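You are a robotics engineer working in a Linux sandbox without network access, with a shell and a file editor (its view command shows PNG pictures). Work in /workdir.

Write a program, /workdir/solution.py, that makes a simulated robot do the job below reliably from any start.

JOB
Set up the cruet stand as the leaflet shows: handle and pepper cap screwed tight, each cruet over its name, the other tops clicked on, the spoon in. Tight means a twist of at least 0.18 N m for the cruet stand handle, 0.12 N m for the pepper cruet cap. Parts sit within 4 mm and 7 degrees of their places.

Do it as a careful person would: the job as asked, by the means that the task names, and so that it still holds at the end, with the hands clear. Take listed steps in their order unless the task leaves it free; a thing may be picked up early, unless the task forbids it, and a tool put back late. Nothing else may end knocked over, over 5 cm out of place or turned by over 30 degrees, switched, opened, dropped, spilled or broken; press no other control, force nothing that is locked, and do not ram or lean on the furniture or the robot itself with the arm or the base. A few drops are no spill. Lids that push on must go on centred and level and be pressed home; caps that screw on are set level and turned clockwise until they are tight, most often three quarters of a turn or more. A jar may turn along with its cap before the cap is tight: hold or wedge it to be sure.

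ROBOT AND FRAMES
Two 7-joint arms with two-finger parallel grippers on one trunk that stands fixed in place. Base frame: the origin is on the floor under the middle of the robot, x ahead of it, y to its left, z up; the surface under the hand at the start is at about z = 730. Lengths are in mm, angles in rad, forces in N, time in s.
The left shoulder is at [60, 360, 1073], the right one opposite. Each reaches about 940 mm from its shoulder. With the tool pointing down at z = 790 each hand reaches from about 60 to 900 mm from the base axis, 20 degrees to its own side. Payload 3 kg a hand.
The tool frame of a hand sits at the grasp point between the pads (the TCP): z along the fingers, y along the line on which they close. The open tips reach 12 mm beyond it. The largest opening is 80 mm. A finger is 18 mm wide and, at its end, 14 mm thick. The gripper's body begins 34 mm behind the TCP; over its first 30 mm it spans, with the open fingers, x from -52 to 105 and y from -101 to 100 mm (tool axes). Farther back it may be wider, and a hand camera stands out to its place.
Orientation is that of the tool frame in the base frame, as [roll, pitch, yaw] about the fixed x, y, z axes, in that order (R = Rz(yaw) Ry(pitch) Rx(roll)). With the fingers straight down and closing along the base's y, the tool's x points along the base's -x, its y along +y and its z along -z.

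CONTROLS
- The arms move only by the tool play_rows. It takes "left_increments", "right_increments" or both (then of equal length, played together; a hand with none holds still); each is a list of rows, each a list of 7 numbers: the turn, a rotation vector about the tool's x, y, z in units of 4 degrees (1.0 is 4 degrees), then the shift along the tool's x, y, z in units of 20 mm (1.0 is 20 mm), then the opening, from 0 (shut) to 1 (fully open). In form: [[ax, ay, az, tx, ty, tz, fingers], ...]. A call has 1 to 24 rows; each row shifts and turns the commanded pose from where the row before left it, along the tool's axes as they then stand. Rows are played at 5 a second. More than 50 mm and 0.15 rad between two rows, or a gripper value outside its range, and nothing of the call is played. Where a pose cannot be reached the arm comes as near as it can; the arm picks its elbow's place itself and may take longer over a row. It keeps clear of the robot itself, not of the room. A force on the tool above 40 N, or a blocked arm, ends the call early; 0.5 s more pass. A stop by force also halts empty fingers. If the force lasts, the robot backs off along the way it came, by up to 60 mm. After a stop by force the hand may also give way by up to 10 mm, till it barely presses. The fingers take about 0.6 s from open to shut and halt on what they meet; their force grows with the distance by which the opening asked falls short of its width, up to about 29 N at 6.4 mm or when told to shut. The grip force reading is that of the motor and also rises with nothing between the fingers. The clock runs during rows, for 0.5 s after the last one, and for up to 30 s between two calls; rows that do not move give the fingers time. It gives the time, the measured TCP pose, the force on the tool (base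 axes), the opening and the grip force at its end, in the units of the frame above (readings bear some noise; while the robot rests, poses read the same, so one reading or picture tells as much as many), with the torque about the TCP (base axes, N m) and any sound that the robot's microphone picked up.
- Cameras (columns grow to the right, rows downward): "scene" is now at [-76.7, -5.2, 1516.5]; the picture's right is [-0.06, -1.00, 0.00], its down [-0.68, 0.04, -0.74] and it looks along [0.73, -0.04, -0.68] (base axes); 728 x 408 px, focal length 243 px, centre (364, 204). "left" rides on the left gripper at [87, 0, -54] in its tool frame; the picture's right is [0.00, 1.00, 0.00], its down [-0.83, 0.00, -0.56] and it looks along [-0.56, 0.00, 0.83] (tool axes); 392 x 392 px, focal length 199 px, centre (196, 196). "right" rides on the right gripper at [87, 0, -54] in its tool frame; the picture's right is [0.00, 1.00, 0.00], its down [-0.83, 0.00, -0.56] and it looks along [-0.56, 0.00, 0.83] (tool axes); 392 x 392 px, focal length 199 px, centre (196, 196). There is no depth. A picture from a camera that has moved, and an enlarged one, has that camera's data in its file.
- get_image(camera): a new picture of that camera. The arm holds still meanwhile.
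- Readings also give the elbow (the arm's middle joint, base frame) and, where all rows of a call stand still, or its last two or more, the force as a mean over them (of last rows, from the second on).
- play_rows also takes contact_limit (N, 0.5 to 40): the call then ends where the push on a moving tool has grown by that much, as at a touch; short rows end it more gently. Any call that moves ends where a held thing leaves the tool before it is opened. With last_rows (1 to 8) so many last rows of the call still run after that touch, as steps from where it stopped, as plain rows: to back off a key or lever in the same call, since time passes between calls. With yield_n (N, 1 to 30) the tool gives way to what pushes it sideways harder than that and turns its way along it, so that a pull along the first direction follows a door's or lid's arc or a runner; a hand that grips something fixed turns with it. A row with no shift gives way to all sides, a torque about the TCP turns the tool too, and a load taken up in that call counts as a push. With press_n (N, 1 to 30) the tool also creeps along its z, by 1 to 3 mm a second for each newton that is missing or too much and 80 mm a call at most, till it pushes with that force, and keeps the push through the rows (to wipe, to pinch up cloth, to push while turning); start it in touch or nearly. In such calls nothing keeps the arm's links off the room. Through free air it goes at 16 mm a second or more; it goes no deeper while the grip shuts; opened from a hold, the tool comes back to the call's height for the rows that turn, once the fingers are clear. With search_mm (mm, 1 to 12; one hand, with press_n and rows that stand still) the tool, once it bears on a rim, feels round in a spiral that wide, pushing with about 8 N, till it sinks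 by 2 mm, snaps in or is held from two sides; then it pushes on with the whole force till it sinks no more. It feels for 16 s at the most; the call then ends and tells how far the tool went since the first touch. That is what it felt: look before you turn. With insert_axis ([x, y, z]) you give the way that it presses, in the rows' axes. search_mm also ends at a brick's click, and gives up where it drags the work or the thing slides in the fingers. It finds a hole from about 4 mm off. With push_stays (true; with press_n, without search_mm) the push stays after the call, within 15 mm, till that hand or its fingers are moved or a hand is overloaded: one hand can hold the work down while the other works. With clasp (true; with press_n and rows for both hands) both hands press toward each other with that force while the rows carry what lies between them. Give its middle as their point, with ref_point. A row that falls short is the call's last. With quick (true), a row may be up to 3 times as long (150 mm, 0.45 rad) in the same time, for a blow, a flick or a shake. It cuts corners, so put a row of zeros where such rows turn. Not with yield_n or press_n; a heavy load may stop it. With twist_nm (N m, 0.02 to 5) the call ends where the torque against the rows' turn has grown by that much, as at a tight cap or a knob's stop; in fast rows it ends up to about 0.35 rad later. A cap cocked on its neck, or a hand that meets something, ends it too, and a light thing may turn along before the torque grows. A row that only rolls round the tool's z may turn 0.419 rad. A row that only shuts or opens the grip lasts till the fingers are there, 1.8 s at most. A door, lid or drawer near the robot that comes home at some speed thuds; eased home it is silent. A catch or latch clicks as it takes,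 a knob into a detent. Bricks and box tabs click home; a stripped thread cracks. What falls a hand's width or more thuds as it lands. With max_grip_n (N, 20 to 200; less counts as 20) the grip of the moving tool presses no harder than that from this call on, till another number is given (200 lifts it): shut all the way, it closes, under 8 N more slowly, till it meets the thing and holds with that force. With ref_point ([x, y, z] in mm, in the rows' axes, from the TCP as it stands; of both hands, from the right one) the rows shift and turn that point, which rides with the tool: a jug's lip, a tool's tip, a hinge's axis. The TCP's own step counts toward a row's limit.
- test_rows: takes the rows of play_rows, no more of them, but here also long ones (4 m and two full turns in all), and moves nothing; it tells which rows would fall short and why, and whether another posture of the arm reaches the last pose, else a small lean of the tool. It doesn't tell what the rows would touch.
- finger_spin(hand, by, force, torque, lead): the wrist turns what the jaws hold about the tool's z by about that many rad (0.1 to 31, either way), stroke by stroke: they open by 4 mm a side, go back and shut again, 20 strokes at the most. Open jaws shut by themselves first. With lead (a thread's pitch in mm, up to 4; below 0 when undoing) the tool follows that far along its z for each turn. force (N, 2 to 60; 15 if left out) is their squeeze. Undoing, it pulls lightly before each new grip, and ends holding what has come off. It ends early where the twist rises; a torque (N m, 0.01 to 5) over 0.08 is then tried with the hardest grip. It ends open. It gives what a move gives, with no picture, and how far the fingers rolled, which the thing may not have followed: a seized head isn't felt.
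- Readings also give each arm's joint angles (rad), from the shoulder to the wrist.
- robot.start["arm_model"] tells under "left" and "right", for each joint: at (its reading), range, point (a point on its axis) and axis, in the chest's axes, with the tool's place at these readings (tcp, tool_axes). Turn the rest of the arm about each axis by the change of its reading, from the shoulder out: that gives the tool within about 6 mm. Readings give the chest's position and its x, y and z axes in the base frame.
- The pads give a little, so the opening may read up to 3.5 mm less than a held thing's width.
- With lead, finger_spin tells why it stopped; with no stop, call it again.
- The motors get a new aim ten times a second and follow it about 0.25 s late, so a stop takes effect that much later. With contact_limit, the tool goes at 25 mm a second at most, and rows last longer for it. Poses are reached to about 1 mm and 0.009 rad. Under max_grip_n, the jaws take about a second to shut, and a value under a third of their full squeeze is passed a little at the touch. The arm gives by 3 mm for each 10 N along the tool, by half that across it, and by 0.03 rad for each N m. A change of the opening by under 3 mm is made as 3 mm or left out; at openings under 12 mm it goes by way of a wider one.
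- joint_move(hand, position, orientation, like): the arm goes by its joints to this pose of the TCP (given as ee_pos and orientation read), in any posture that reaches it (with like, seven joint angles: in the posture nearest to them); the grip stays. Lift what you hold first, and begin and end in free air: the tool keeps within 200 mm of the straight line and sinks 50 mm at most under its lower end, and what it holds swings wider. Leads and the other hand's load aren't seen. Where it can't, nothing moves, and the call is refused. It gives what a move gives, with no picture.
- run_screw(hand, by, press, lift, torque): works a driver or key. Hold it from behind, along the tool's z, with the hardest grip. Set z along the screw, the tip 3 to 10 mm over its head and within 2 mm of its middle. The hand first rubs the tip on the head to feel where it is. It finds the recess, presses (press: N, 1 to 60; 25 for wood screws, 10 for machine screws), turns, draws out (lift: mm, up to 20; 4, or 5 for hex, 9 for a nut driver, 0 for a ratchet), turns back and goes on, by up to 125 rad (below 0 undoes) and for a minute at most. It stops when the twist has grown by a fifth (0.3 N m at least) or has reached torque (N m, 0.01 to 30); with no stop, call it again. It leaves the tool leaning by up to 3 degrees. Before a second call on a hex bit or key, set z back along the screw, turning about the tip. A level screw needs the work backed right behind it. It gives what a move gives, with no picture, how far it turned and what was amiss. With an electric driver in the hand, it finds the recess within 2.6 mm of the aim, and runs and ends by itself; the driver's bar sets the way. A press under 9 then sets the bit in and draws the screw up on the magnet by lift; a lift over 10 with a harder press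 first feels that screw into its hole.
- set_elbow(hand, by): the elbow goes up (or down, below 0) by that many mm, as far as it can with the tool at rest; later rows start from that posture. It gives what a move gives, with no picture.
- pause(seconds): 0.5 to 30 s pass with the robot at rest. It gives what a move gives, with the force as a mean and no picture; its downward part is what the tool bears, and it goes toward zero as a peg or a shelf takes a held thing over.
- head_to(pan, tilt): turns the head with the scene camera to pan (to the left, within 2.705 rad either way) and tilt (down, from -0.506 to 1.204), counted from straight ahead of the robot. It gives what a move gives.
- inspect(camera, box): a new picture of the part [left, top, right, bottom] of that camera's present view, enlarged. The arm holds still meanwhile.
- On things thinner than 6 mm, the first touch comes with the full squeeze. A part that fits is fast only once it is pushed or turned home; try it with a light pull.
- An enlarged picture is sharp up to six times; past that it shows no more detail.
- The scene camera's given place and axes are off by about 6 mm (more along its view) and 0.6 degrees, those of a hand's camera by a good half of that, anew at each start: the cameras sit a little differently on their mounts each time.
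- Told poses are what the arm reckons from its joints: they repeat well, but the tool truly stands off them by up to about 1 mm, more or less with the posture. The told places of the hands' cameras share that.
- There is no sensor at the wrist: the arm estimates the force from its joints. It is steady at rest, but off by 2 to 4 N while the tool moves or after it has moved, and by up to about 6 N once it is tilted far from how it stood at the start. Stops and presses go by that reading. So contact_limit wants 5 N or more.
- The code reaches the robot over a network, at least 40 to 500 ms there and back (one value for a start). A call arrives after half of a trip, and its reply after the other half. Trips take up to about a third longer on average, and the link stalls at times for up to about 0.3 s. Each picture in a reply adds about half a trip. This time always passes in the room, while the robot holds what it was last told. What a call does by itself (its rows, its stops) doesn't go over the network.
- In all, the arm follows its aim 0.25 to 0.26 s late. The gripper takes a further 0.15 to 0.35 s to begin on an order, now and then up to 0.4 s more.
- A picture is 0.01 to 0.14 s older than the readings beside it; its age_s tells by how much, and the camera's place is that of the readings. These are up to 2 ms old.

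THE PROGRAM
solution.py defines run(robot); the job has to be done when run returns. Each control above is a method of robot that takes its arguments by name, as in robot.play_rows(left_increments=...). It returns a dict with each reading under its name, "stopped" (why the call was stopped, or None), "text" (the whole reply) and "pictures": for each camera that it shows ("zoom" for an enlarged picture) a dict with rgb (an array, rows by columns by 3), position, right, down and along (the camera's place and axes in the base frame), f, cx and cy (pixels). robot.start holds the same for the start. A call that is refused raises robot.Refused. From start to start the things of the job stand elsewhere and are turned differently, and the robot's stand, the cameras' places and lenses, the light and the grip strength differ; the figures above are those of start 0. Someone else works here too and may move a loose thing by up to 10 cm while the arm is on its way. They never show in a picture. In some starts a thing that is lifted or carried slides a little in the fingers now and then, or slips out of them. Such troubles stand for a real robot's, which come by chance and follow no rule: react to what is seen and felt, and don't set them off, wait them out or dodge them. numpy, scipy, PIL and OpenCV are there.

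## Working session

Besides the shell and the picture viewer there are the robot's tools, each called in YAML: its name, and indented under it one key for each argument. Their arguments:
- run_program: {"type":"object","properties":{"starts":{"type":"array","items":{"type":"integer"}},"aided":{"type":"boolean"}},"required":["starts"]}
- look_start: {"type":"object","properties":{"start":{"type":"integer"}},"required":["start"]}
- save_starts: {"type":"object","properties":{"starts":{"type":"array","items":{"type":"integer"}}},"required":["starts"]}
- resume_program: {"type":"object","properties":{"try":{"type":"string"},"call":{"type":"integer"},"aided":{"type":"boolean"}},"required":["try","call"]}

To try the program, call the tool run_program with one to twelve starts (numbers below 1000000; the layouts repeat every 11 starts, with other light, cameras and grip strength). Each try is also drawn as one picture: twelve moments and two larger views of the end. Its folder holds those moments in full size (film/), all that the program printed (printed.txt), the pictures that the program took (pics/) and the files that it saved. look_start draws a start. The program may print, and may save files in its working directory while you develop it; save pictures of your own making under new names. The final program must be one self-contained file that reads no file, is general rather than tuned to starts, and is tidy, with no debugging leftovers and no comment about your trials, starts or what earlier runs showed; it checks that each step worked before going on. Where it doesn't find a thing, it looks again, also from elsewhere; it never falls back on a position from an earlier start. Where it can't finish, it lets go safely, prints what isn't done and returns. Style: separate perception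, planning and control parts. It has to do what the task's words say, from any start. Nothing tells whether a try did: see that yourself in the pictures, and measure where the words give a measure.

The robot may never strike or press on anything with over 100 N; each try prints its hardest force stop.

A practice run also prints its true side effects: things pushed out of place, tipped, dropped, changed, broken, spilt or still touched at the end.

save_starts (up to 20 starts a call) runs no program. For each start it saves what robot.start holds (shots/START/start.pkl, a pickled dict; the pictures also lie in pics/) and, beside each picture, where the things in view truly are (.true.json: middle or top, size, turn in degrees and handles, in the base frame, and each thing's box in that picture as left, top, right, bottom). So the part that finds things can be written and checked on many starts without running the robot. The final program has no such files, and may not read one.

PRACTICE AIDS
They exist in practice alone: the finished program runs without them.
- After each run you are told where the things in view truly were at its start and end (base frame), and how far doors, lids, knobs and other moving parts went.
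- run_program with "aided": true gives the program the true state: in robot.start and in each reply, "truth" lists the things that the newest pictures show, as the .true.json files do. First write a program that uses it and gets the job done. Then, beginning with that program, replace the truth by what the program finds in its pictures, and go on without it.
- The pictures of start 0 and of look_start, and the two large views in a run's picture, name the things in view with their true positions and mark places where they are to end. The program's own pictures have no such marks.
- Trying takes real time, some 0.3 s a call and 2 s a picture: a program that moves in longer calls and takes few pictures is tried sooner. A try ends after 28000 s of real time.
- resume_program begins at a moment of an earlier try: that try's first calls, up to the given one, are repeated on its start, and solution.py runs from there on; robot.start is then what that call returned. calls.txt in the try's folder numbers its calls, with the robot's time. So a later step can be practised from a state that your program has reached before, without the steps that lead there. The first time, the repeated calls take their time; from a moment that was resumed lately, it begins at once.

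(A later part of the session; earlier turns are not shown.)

```bash
cd /workdir && ls runs/018_start0 runs/017_start0; cut -c1-210 runs/018_start0/log.txt | head -70; echo; cut -c1-210 runs/017_start0/log.txt | tail -22
```

```text
runs/017_start0:
calls.txt
film
film.png
log.txt
pics
printed.txt
solution.py

runs/018_start0:
calls.txt
film
film.png
log.txt
pics
printed.txt
solution.py
move right [770.  -77.4 827.7] err [-0.1 -0.3 -0.4] 0.37 F [1.1, -1.9, -0.2] w 44.0
   > 2 get_image taken
[('t stand base', [741.0, -44.0, 782.0], -92.0, 0), ('pepper cruet', [769.0, -74.0, 791.0], -107.0, 0), ('er cruet cap', [769.0, -74.0, 829.0], 120.0, 0)]
--- press 10 0
jaws 3 t 550.4 right [770.3 -77.3 827.4] az -75.1 F [2.2, -1.7, -0.7] M [-0.04, 0.38, 0.0] w 32.8 gf 28.7
gripped 4 t 552.1 right [770.3 -77.3 827.4] az -75.1 F [2.1, -1.5, -0.6] M [-0.07, 0.37, -0.01] w 32.8 gf 29.1
pressed 6 t 555.7 right [770.8 -77.2 827.2] az -75.0 F [0.7, -1.8, 9.9] M [-0.03, 0.43, 0.0] w 32.8 gf 28.6
arc 7 t 557.8 right [770.3 -77.3 827.2] az -84.8 F [1.3, -0.9, 8.9] M [-0.17, 0.33, -0.06] w 32.8 gf 28.9
rest 8 t 559.6 right [770.3 -77.2 827.2] az -84.8 F [1.2, -1.0, 8.8] M [-0.19, 0.34, -0.07] w 32.8 gf 28.9
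arc 9 t 561.8 right [769.4 -77.4 827.3] az -94.8 F [1.6, -2.4, 9.4] M [0.01, 0.33, 0.04] w 32.8 gf 28.5
rest 10 t 563.5 right [769.4 -77.3 827.3] az -94.9 F [1.8, -2.1, 9.6] M [-0.01, 0.33, 0.04] w 32.8 gf 29.2
jaws 11 t 565.1 right [769.1 -77.5 821.8] az -94.9 F [0.4, -0.1, -0.2] M [-0.16, 0.22, -0.19] w 44.0 gf 0.0
open 12 t 566.9 right [769.1 -77.5 821.8] az -94.9 F [0.4, -0.2, 0.0] M [-0.17, 0.21, -0.2] w 44.0 gf 0.1
   > 13 get_image taken
[('t stand base', [741.0, -44.0, 782.0], -92.0, 0), ('pepper cruet', [769.0, -74.0, 791.0], -127.0, 0), ('er cruet cap', [769.0, -74.0, 829.0], 100.0, 0)]
move right [769.1 -77.5 841.8] err [-1.1  0.  -0.4] 0.06 F [0.4, -1.2, -0.3] w 44.0
move right [770.  -77.4 827.7] err [ 1.1 -0.6  0.3] 0.41 F [0.9, -1.4, -0.8] w 44.0
--- press 20 0
jaws 16 t 571.4 right [770.6 -77.6 827.7] az -75.1 F [1.4, -1.4, -1.4] M [-0.06, 0.3, 0.03] w 33.6 gf 29.2
gripped 17 t 573.1 right [770.7 -77.6 827.7] az -75.1 F [1.4, -1.3, -1.2] M [-0.08, 0.3, 0.02] w 33.6 gf 29.0
pressed 19 t 576.6 right [771.5 -77.2 825.1] az -75.0 F [-2.8, -0.4, 19.6] M [-0.05, 0.36, 0.14] w 33.6 gf 28.6
arc 20 t 578.8 right [771.2 -77.3 824.5] az -84.7 F [-2.0, -0.5, 18.8] M [0.01, 0.24, 0.22] w 33.6 gf 29.7
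rest 21 t 580.5 right [771.2 -77.3 824.5] az -85.1 F [-2.8, -1.6, 18.0] M [-0.15, 0.31, 0.12] w 33.6 gf 29.6
arc 22 t 582.7 right [770.7 -77.3 824.4] az -94.8 F [-1.1, -0.9, 20.5] M [-0.14, 0.31, 0.07] w 33.6 gf 29.0
rest 23 t 584.4 right [770.8 -77.3 824.4] az -94.8 F [-0.6, -0.7, 20.4] M [-0.13, 0.31, 0.05] w 33.6 gf 29.4
jaws 24 t 586.2 right [768.9 -77.5 813.7] az -94.9 F [0.2, -0.4, -0.3] M [-0.29, 0.24, -0.14] w 44.4 gf 0.1
open 25 t 588.0 right [768.9 -77.5 813.7] az -94.9 F [0.1, -0.2, -0.5] M [-0.28, 0.23, -0.14] w 44.4 gf 0.1
   > 26 get_image taken
[('t stand base', [742.0, -44.0, 782.0], -92.0, 0), ('pepper cruet', [771.0, -73.0, 791.0], -142.0, 0), ('er cruet cap', [771.0, -73.0, 829.0], 80.0, 0)]
move right [768.9 -77.5 833.7] err [-0.2  0.1 -0.3] 0.13 F [1.0, 0.0, -0.4] w 44.4
move right [770.  -77.4 827.7] err [ 0.3 -0.5 -0.2] 0.32 F [2.1, -0.6, -0.3] w 44.4
--- press 28 0
jaws 29 t 592.7 right [770.6 -77.8 828. ] az -75.3 F [1.8, -0.9, -0.3] M [-0.23, 0.3, 0.03] w 33.6 gf 28.9
gripped 30 t 594.5 right [770.6 -77.8 828. ] az -75.3 F [1.7, -0.8, -0.3] M [-0.23, 0.31, 0.03] w 33.6 gf 28.7
pressed 32 t 598.0 right [772.3 -77.6 824.2] az -75.2 F [-6.4, -3.2, 27.8] M [-0.32, 0.54, 0.17] w 33.6 gf 29.0
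arc 33 t 600.2 right [771.7 -77.4 823.7] az -84.9 F [-5.2, -3.4, 28.0] M [-0.11, 0.64, 0.29] w 33.6 gf 28.9
rest 34 t 602.0 right [771.8 -77.4 823.7] az -84.9 F [-5.0, -3.6, 28.4] M [-0.03, 0.6, 0.27] w 33.6 gf 28.7
arc 35 t 604.1 right [770.8 -78.  823.5] az -95.0 F [-2.4, -1.6, 28.8] M [-0.06, 0.71, 0.29] w 33.6 gf 29.4
rest 36 t 605.9 right [770.8 -78.  823.5] az -95.1 F [-2.4, -1.5, 29.1] M [-0.07, 0.72, 0.21] w 33.6 gf 28.7
jaws 37 t 607.9 right [769.6 -79.  809.1] az -95.2 F [1.6, 0.2, -1.0] M [-0.02, 0.35, 0.0] w 43.6 gf 0.0
open 38 t 609.6 right [769.5 -79.  809.1] az -95.1 F [1.4, 0.0, -1.1] M [0.0, 0.32, -0.02] w 43.6 gf 0.0
   > 39 get_image taken
[('t stand base', [742.0, -44.0, 782.0], -92.0, 0), ('pepper cruet', [771.0, -72.0, 791.0], -160.0, 0), ('er cruet cap', [771.0, -72.0, 829.0], 62.0, 0)]
move right [769.5 -79.  829.1] err [-0.4 -0.2 -1.1] 0.12 F [1.8, 0.0, -1.6] w 43.6
move right [770.  -77.4 827.7] err [-0.5  0.6  0.7] 0.21 F [0.7, -0.6, 0.0] w 43.6
--- press 20 0.3
jaws 42 t 614.1 right [769.8 -76.9 827.9] az -75.0 F [0.9, -0.1, -0.3] M [-0.2, 0.36, -0.05] w 32.8 gf 28.8
gripped 43 t 615.9 right [769.8 -76.8 827.9] az -75.0 F [0.8, 0.0, -0.4] M [-0.2, 0.36, -0.05] w 32.8 gf 29.3
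pressed 45 t 619.4 right [771.8 -75.5 827.5] az -75.1 F [-3.2, -5.1, 18.0] M [-0.15, 0.44, -0.08] w 32.8 gf 29.0
arc 46 t 621.6 right [771.2 -75.3 827.3] az -84.9 F [-4.1, -5.2, 19.4] M [0.02, 0.28, -0.24] w 32.8 gf 29.1
rest 47 t 623.4 right [771.3 -75.2 827.3] az -85.0 F [-4.0, -5.0, 19.2] M [0.0, 0.27, -0.29] w 32.8 gf 29.1
arc 48 t 625.5 right [770.8 -74.9 827.2] az -94.9 F [-5.1, -4.7, 18.8] M [-0.04, 0.21, -0.19] w 32.8 gf 29.4
rest 49 t 627.3 right [770.9 -74.8 827.2] az -95.2 F [-4.8, -4.2, 18.7] M [-0.05, 0.19, -0.25] w 32.8 gf 28.8
jaws 50 t 629.0 right [769.  -73.5 816.7] az -95.1 F [0.8, 0.0, 0.0] M [-0.15, 0.14, -0.14] w 44.0 gf 0.1
open 51 t 630.9 right [769.  -73.5 816.7] az -95.1 F [0.9, 0.0, -0.1] M [-0.12, 0.16, -0.13] w 44.0 gf 0.0
   > 52 get_image taken
[('t stand base', [742.0, -44.0, 782.0], -92.0, 0), ('pepper cruet', [771.0, -71.0, 791.0], -180.0, 0), ('er cruet cap', [771.0, -71.0, 829.0], 41.0, 0)]
move right [769.  -73.5 836.7] err [ 0.6  0.1 -0.4] 0.11 F [1.3, -0.4, -1.8] w 44.0
move right [770.  -77.4 827.7] err [-0.8 -0.8  0.3] 0.19 F [1.2, 0.0, -0.4] w 44.0
--- press 25 0.4
jaws 55 t 635.4 right [769.9 -77.8 828.4] az -75.0 F [1.5, -0.3, 0.0] M [-0.25, 0.41, -0.01] w 33.6 gf 28.7
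gripped 56 t 637.1 right [769.9 -77.8 828.4] az -75.0 F [1.5, -0.3, 0.1] M [-0.26, 0.42, -0.03] w 33.6 gf 28.5
pressed 58 t 640.7 right [772.2 -75.8 826.1] az -74.9 F [-6.1, -9.2, 21.4] M [-0.11, 0.54, -0.01] w 33.2 gf 28.2
arc 59 t 642.9 right [771.4 -76.1 825.2] az -84.7 F [-5.3, -9.3, 24.8] M [-0.12, 0.49, 0.03] w 33.6 gf 28.9
rest 60 t 644.7 right [771.6 -76.  825.2] az -84.9 F [-5.0, -9.5, 23.3] M [-0.11, 0.46, -0.03] w 33.6 gf 28.1
arc 61 t 646.8 right [771.  -75.8 825.1] az -94.9 F [-2.2, -7.4, 21.6] M [0.13, 0.31, 0.06] w 33.6 gf 28.5
rest 62 t 648.6 right [771.1 -75.7 825.1] az -94.9 F [-2.0, -7.4, 21.9] M [0.12, 0.32, 0.02] w 33.6 gf 28.7
jaws 63 t 650.1 right [768.8 -72.1 812.4] az -94.9 F [-0.5, -2.1, -0.4] M [-0.05, 0.25, -0.28] w 43.6 gf 0.0
open 64 t 651.9 right [768.8 -72.1 812.5] az -94.8 F [-0.3, -2.0, -0.2] M [-0.07, 0.25, -0.27] w 43.6 gf 0.2
   > 65 get_image taken

jaws 125 t 514.8 right [767.4 -79.3 831.8] az -101.8 F [1.0, -1.1, -0.5] M [-0.1, 0.27, -0.02] w 44.0 gf 0.0
   > 126 get_image taken
[('t stand base', [741.0, -44.0, 782.0], -92.0, 0), ('pepper cruet', [768.0, -74.0, 791.0], -22.0, 0), ('er cruet cap', [768.0, -74.0, 829.0], -153.0, 0)]
move right [767.4 -79.3 840.8] err [ 0.3  0.1 -4.6] 0.0 F [1.4, -2.1, -0.6] w 44.0
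move right [770.9 -79.  832.4] err [-1.1  0.1 -0.5] 0.31 F [1.3, -0.5, -0.5] w 44.0
jaws 129 t 519.9 right [770.  -79.1 832.2] az -70.3 F [1.1, -0.8, -0.8] M [-0.12, 0.35, -0.01] w 33.2 gf 28.6
arc 130 t 522.3 right [768.5 -79.6 830.8] az -102.1 F [0.4, 1.0, 11.1] M [-0.05, 0.25, -0.17] w 33.2 gf 28.8
jaws 131 t 524.4 right [768.4 -79.8 830.9] az -102.1 F [0.3, 0.0, 0.4] M [-0.12, 0.3, -0.13] w 44.0 gf 0.0
move right [768.4 -79.8 839.9] err [-1.1  0.1 -6. ] 0.0 F [-0.3, 0.3, -0.4] w 44.0
move right [770.9 -79.  832.3] err [-0.6 -0.   0.5] 0.19 F [2.2, -0.1, -1.8] w 44.0
jaws 134 t 529.1 right [770.5 -79.1 833.1] az -70.2 F [1.9, -0.3, -1.6] M [0.03, 0.4, 0.05] w 33.2 gf 28.8
arc 135 t 531.5 right [768.2 -79.2 830.9] az -102.0 F [1.6, -0.3, 9.8] M [-0.02, 0.24, -0.07] w 33.2 gf 29.0
jaws 136 t 533.7 right [768.  -79.4 830.9] az -102.0 F [0.6, -0.3, 0.2] M [-0.05, 0.26, -0.11] w 44.0 gf 0.1
   > 137 get_image taken
[('t stand base', [741.0, -44.0, 782.0], -92.0, 0), ('pepper cruet', [769.0, -74.0, 791.0], -78.0, 0), ('er cruet cap', [769.0, -74.0, 829.0], 150.0, 0)]
move right [768.  -79.4 839.9] err [ 0.  -0.1 -5. ] 0.0 F [0.3, -0.6, -0.4] w 44.0
move right [770.9 -79.  832.2] err [ 0.   0.3 -0.5] 0.43 F [1.1, -1.0, -0.9] w 44.0
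jaws 140 t 538.5 right [770.8 -78.4 831.9] az -70.1 F [0.8, -1.3, 0.1] M [-0.1, 0.19, -0.09] w 33.2 gf 28.6
arc 141 t 541.3 right [768.3 -79.1 830.9] az -102.0 F [1.0, -0.6, 9.5] M [0.07, 0.18, -0.18] w 33.2 gf 29.3
jaws 142 t 543.3 right [768.  -79.2 831. ] az -102.0 F [-0.1, -1.5, -1.2] M [0.08, 0.25, -0.17] w 44.0 gf 0.1
move right [768.  -79.2 840. ] err [-0.7  0.  -6.2] 0.11 F [0.3, 0.4, -1.2] w 44.0
move right [770.9 -79.  832.1] err [0.1 0.3 0.8] 0.21 F [1.1, -0.1, 0.4] w 44.0
```

```bash
cd /workdir && cut -c1-190 runs/019_start0/log.txt | tail -64
```

```text
jaws 76 t 392.3 right [ 630.5 -109.6  810.2] az -43.7 F [0.2, -1.1, 0.6] M [0.29, 0.09, -0.04] w 43.6 gf 0.1
open 77 t 394.1 right [ 630.5 -109.6  810.2] az -43.7 F [0.4, -1.3, 0.4] M [0.31, 0.11, -0.05] w 43.6 gf 0.0
   > 78 get_image taken
[('pepper cruet', [629.0, -109.0, 777.0], -52.0, 0), ('er cruet cap', [629.0, -109.0, 817.0], -63.0, 0)]
move right [ 630.5 -109.6  830.2] err [-0.7 -0.3 -0.1] 0.0 F [-1.1, -1.0, -0.9] w 43.6
move right [ 630.  -110.   810.7] err [ 0.9 -0.2  0.5] 0.35 F [-0.5, -0.4, 0.4] w 43.6
jaws 81 t 398.9 right [ 630.8 -109.8  811.3] az -20.2 F [-0.4, -0.2, 0.1] M [0.13, 0.0, 0.0] w 33.2 gf 28.5
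--- press 20
gripped 82 t 400.6 right [ 630.8 -109.8  811.3] az -20.2 F [-0.4, -0.3, 0.2] M [0.15, 0.01, -0.01] w 33.2 gf 29.2
press 83 t 402.4 right [ 631.7 -109.7  810.9] az -20.2 F [-4.7, -2.4, 20.9] M [0.0, 0.2, 0.01] w 33.2 gf 29.3
pressed 84 t 404.1 right [ 632.1 -109.5  810.9] az -20.3 F [-3.9, -1.7, 20.3] M [0.01, 0.12, 0.01] w 33.2 gf 29.4
arc 85 t 406.1 right [ 632.3 -109.3  810.9] az -28.3 F [-3.0, -1.9, 20.7] M [0.27, 0.08, 0.05] w 33.2 gf 28.9
rest 86 t 407.9 right [ 632.3 -109.2  810.8] az -28.4 F [-1.2, -1.9, 20.3] M [0.22, 0.04, 0.01] w 33.2 gf 29.3
arc 87 t 409.9 right [ 632.1 -108.9  810.8] az -36.2 F [-1.6, -1.8, 19.5] M [0.19, 0.05, 0.09] w 33.2 gf 28.9
rest 88 t 411.6 right [ 632.3 -108.9  810.8] az -36.3 F [-1.1, -1.4, 18.8] M [0.17, 0.03, 0.06] w 33.2 gf 28.9
arc 89 t 413.6 right [ 632.6 -108.7  810.6] az -44.1 F [-3.2, -0.7, 21.4] M [0.35, 0.06, 0.07] w 33.2 gf 28.6
rest 90 t 415.3 right [ 632.8 -108.8  810.6] az -44.2 F [-2.4, -0.6, 21.4] M [0.35, 0.05, 0.04] w 33.2 gf 29.1
press 91 t 417.7 right [ 630.8 -110.5  810.7] az -44.3 F [0.7, -1.0, 0.7] M [0.23, 0.19, 0.09] w 33.2 gf 29.2
eased 92 t 419.4 right [ 630.8 -110.5  810.7] az -44.3 F [0.9, -1.1, 0.6] M [0.25, 0.18, 0.08] w 33.2 gf 29.1
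jaws 93 t 421.2 right [ 630.8 -110.5  810.7] az -44.3 F [1.2, -0.9, 0.7] M [0.24, 0.16, 0.08] w 44.4 gf 0.0
open 94 t 423.0 right [ 630.8 -110.5  810.7] az -44.3 F [1.0, -0.8, 0.5] M [0.23, 0.14, 0.09] w 44.4 gf 0.0
   > 95 get_image taken
[('pepper cruet', [629.0, -110.0, 777.0], -62.0, 0), ('er cruet cap', [629.0, -110.0, 816.0], -88.0, 0)]
move right [ 630.8 -110.5  830.7] err [0.  0.2 0.1] 0.0 F [-1.1, -0.9, -0.6] w 44.4
move right [ 630.  -110.   810.7] err [ 0.5 -0.4  0.6] 0.25 F [-1.0, -0.9, 0.3] w 44.4
jaws 98 t 427.7 right [ 630.4 -110.3  811.4] az -20.0 F [-0.9, -0.6, 0.4] M [0.17, 0.07, 0.04] w 33.6 gf 28.9
--- press 25
gripped 99 t 429.4 right [ 630.4 -110.3  811.4] az -20.0 F [-1.3, -0.4, 0.5] M [0.16, 0.03, 0.05] w 33.6 gf 28.9
press 100 t 431.2 right [ 631.6 -110.3  811.1] az -20.0 F [-6.6, -3.6, 23.3] M [0.05, 0.16, 0.04] w 33.6 gf 28.8
pressed 101 t 432.9 right [ 631.8 -110.   811. ] az -20.0 F [-4.7, -3.3, 24.7] M [0.03, 0.08, 0.02] w 33.6 gf 29.4
arc 102 t 434.9 right [ 632.1 -109.6  810.8] az -27.6 F [-3.3, -2.4, 24.5] M [-0.21, 0.05, 0.04] w 33.6 gf 29.6
rest 103 t 436.7 right [ 632.3 -109.4  810.7] az -27.6 F [-2.6, -0.7, 24.2] M [-0.19, 0.07, 0.04] w 33.6 gf 28.9
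arc 104 t 438.6 right [ 632.9 -108.7  810.4] az -36.0 F [-1.9, -0.9, 23.6] M [0.07, 0.09, 0.12] w 33.6 gf 29.6
rest 105 t 440.4 right [ 633.1 -108.6  810.2] az -36.0 F [-1.9, -0.9, 24.0] M [0.07, 0.11, 0.11] w 33.6 gf 28.6
arc 106 t 442.4 right [ 633.3 -108.7  810.1] az -43.6 F [-4.2, -0.2, 26.2] M [0.26, -0.09, 0.16] w 33.6 gf 29.0
rest 107 t 444.2 right [ 633.4 -108.7  810.1] az -43.8 F [-3.7, -0.3, 26.3] M [0.26, -0.07, 0.09] w 33.6 gf 28.7
press 108 t 446.6 right [ 630.5 -110.3  810.4] az -43.8 F [-1.1, -0.6, 0.1] M [0.16, 0.03, 0.06] w 33.6 gf 29.1
eased 109 t 448.4 right [ 630.6 -110.3  810.4] az -43.8 F [-1.1, -0.4, -0.1] M [0.18, -0.01, 0.06] w 33.6 gf 28.6
jaws 110 t 450.1 right [ 630.7 -110.3  810.2] az -43.8 F [-0.6, -0.3, -0.5] M [0.18, 0.01, 0.06] w 43.6 gf 0.4
open 111 t 451.9 right [ 630.6 -110.3  810.4] az -43.8 F [-0.7, -0.6, -0.4] M [0.21, 0.01, 0.06] w 43.6 gf 0.7
   > 112 get_image taken
[('pepper cruet', [626.0, -113.0, 777.0], -67.0, 0), ('er cruet cap', [627.0, -113.0, 816.0], -113.0, 0)]
move right [ 630.6 -110.3  830.4] err [ 0.4 -0.1 -0.4] 0.0 F [1.4, -0.3, -1.5] w 43.6
move right [ 630.  -110.   810.7] err [-0.1  0.3  0.4] 0.22 F [-1.5, 0.0, 0.6] w 43.6
jaws 115 t 456.6 right [ 629.9 -109.6  811. ] az -19.9 F [-1.3, 0.5, 0.4] M [0.1, -0.04, -0.01] w 33.6 gf 28.9
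--- press 25
gripped 116 t 458.4 right [ 629.9 -109.6  811. ] az -19.9 F [-1.3, 0.4, 0.4] M [0.1, -0.03, -0.01] w 33.6 gf 29.1
press 117 t 460.2 right [ 630.9 -109.7  810.7] az -20.0 F [-6.9, -2.8, 23.8] M [-0.02, 0.12, -0.01] w 33.6 gf 28.9
pressed 118 t 461.9 right [ 631.2 -109.6  810.7] az -20.0 F [-5.8, -2.4, 23.7] M [-0.01, 0.07, -0.01] w 33.6 gf 29.0
arc 119 t 463.9 right [ 631.9 -109.   810.3] az -28.1 F [-3.3, -3.6, 25.6] M [0.16, 0.17, -0.03] w 33.6 gf 29.2
rest 120 t 465.6 right [ 632.2 -108.7  810.3] az -28.1 F [-2.6, -2.7, 25.1] M [0.15, 0.13, -0.04] w 33.6 gf 28.8
arc 121 t 467.6 right [ 632.7 -108.4  810. ] az -35.7 F [-5.5, -2.7, 25.3] M [0.34, -0.17, -0.1] w 33.6 gf 29.1
rest 122 t 469.3 right [ 633.  -108.3  810. ] az -35.8 F [-4.3, -1.9, 24.8] M [0.32, -0.17, -0.11] w 33.6 gf 29.1
arc 123 t 471.5 right [ 633.2 -108.3  809.7] az -44.0 F [-1.5, -2.2, 26.1] M [0.3, -0.12, 0.0] w 33.6 gf 28.3
rest 124 t 473.3 right [ 633.4 -108.3  809.8] az -44.0 F [-1.9, -2.1, 26.3] M [0.38, -0.1, 0.05] w 33.6 gf 28.7
press 125 t 475.6 right [ 631.1 -109.9  810. ] az -43.9 F [0.6, -1.4, -0.3] M [0.21, 0.02, -0.05] w 33.6 gf 28.8
eased 126 t 477.4 right [ 631.2 -109.9  810. ] az -43.9 F [0.2, -1.2, -1.1] M [0.22, 0.05, -0.03] w 33.6 gf 29.1
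jaws 127 t 479.2 right [ 631.  -109.9  809.7] az -43.9 F [-0.2, -1.0, -1.8] M [0.2, 0.04, -0.05] w 43.6 gf 0.1
open 128 t 480.9 right [ 631.  -109.9  809.7] az -43.9 F [-0.2, -1.2, -1.8] M [0.2, 0.03, -0.04] w 44.0 gf 0.1
   > 129 get_image taken
[('pepper cruet', [626.0, -112.0, 777.0], -68.0, 0), ('er cruet cap', [626.0, -112.0, 816.0], -133.0, 0)]
move right [ 631.  -109.9  829.7] err [-0.2 -0.5 -0.4] 0.0 F [0.2, -1.8, -2.1] w 43.6
move right [ 630.  -110.   810.7] err [ 0.  -0.1  0.2] 0.34 F [-0.3, -1.5, 0.6] w 43.6
jaws 132 t 485.6 right [ 629.9 -110.3  811. ] az -20.2 F [-0.7, -1.7, 0.4] M [0.25, 0.05, 0.0] w 33.6 gf 28.9
```

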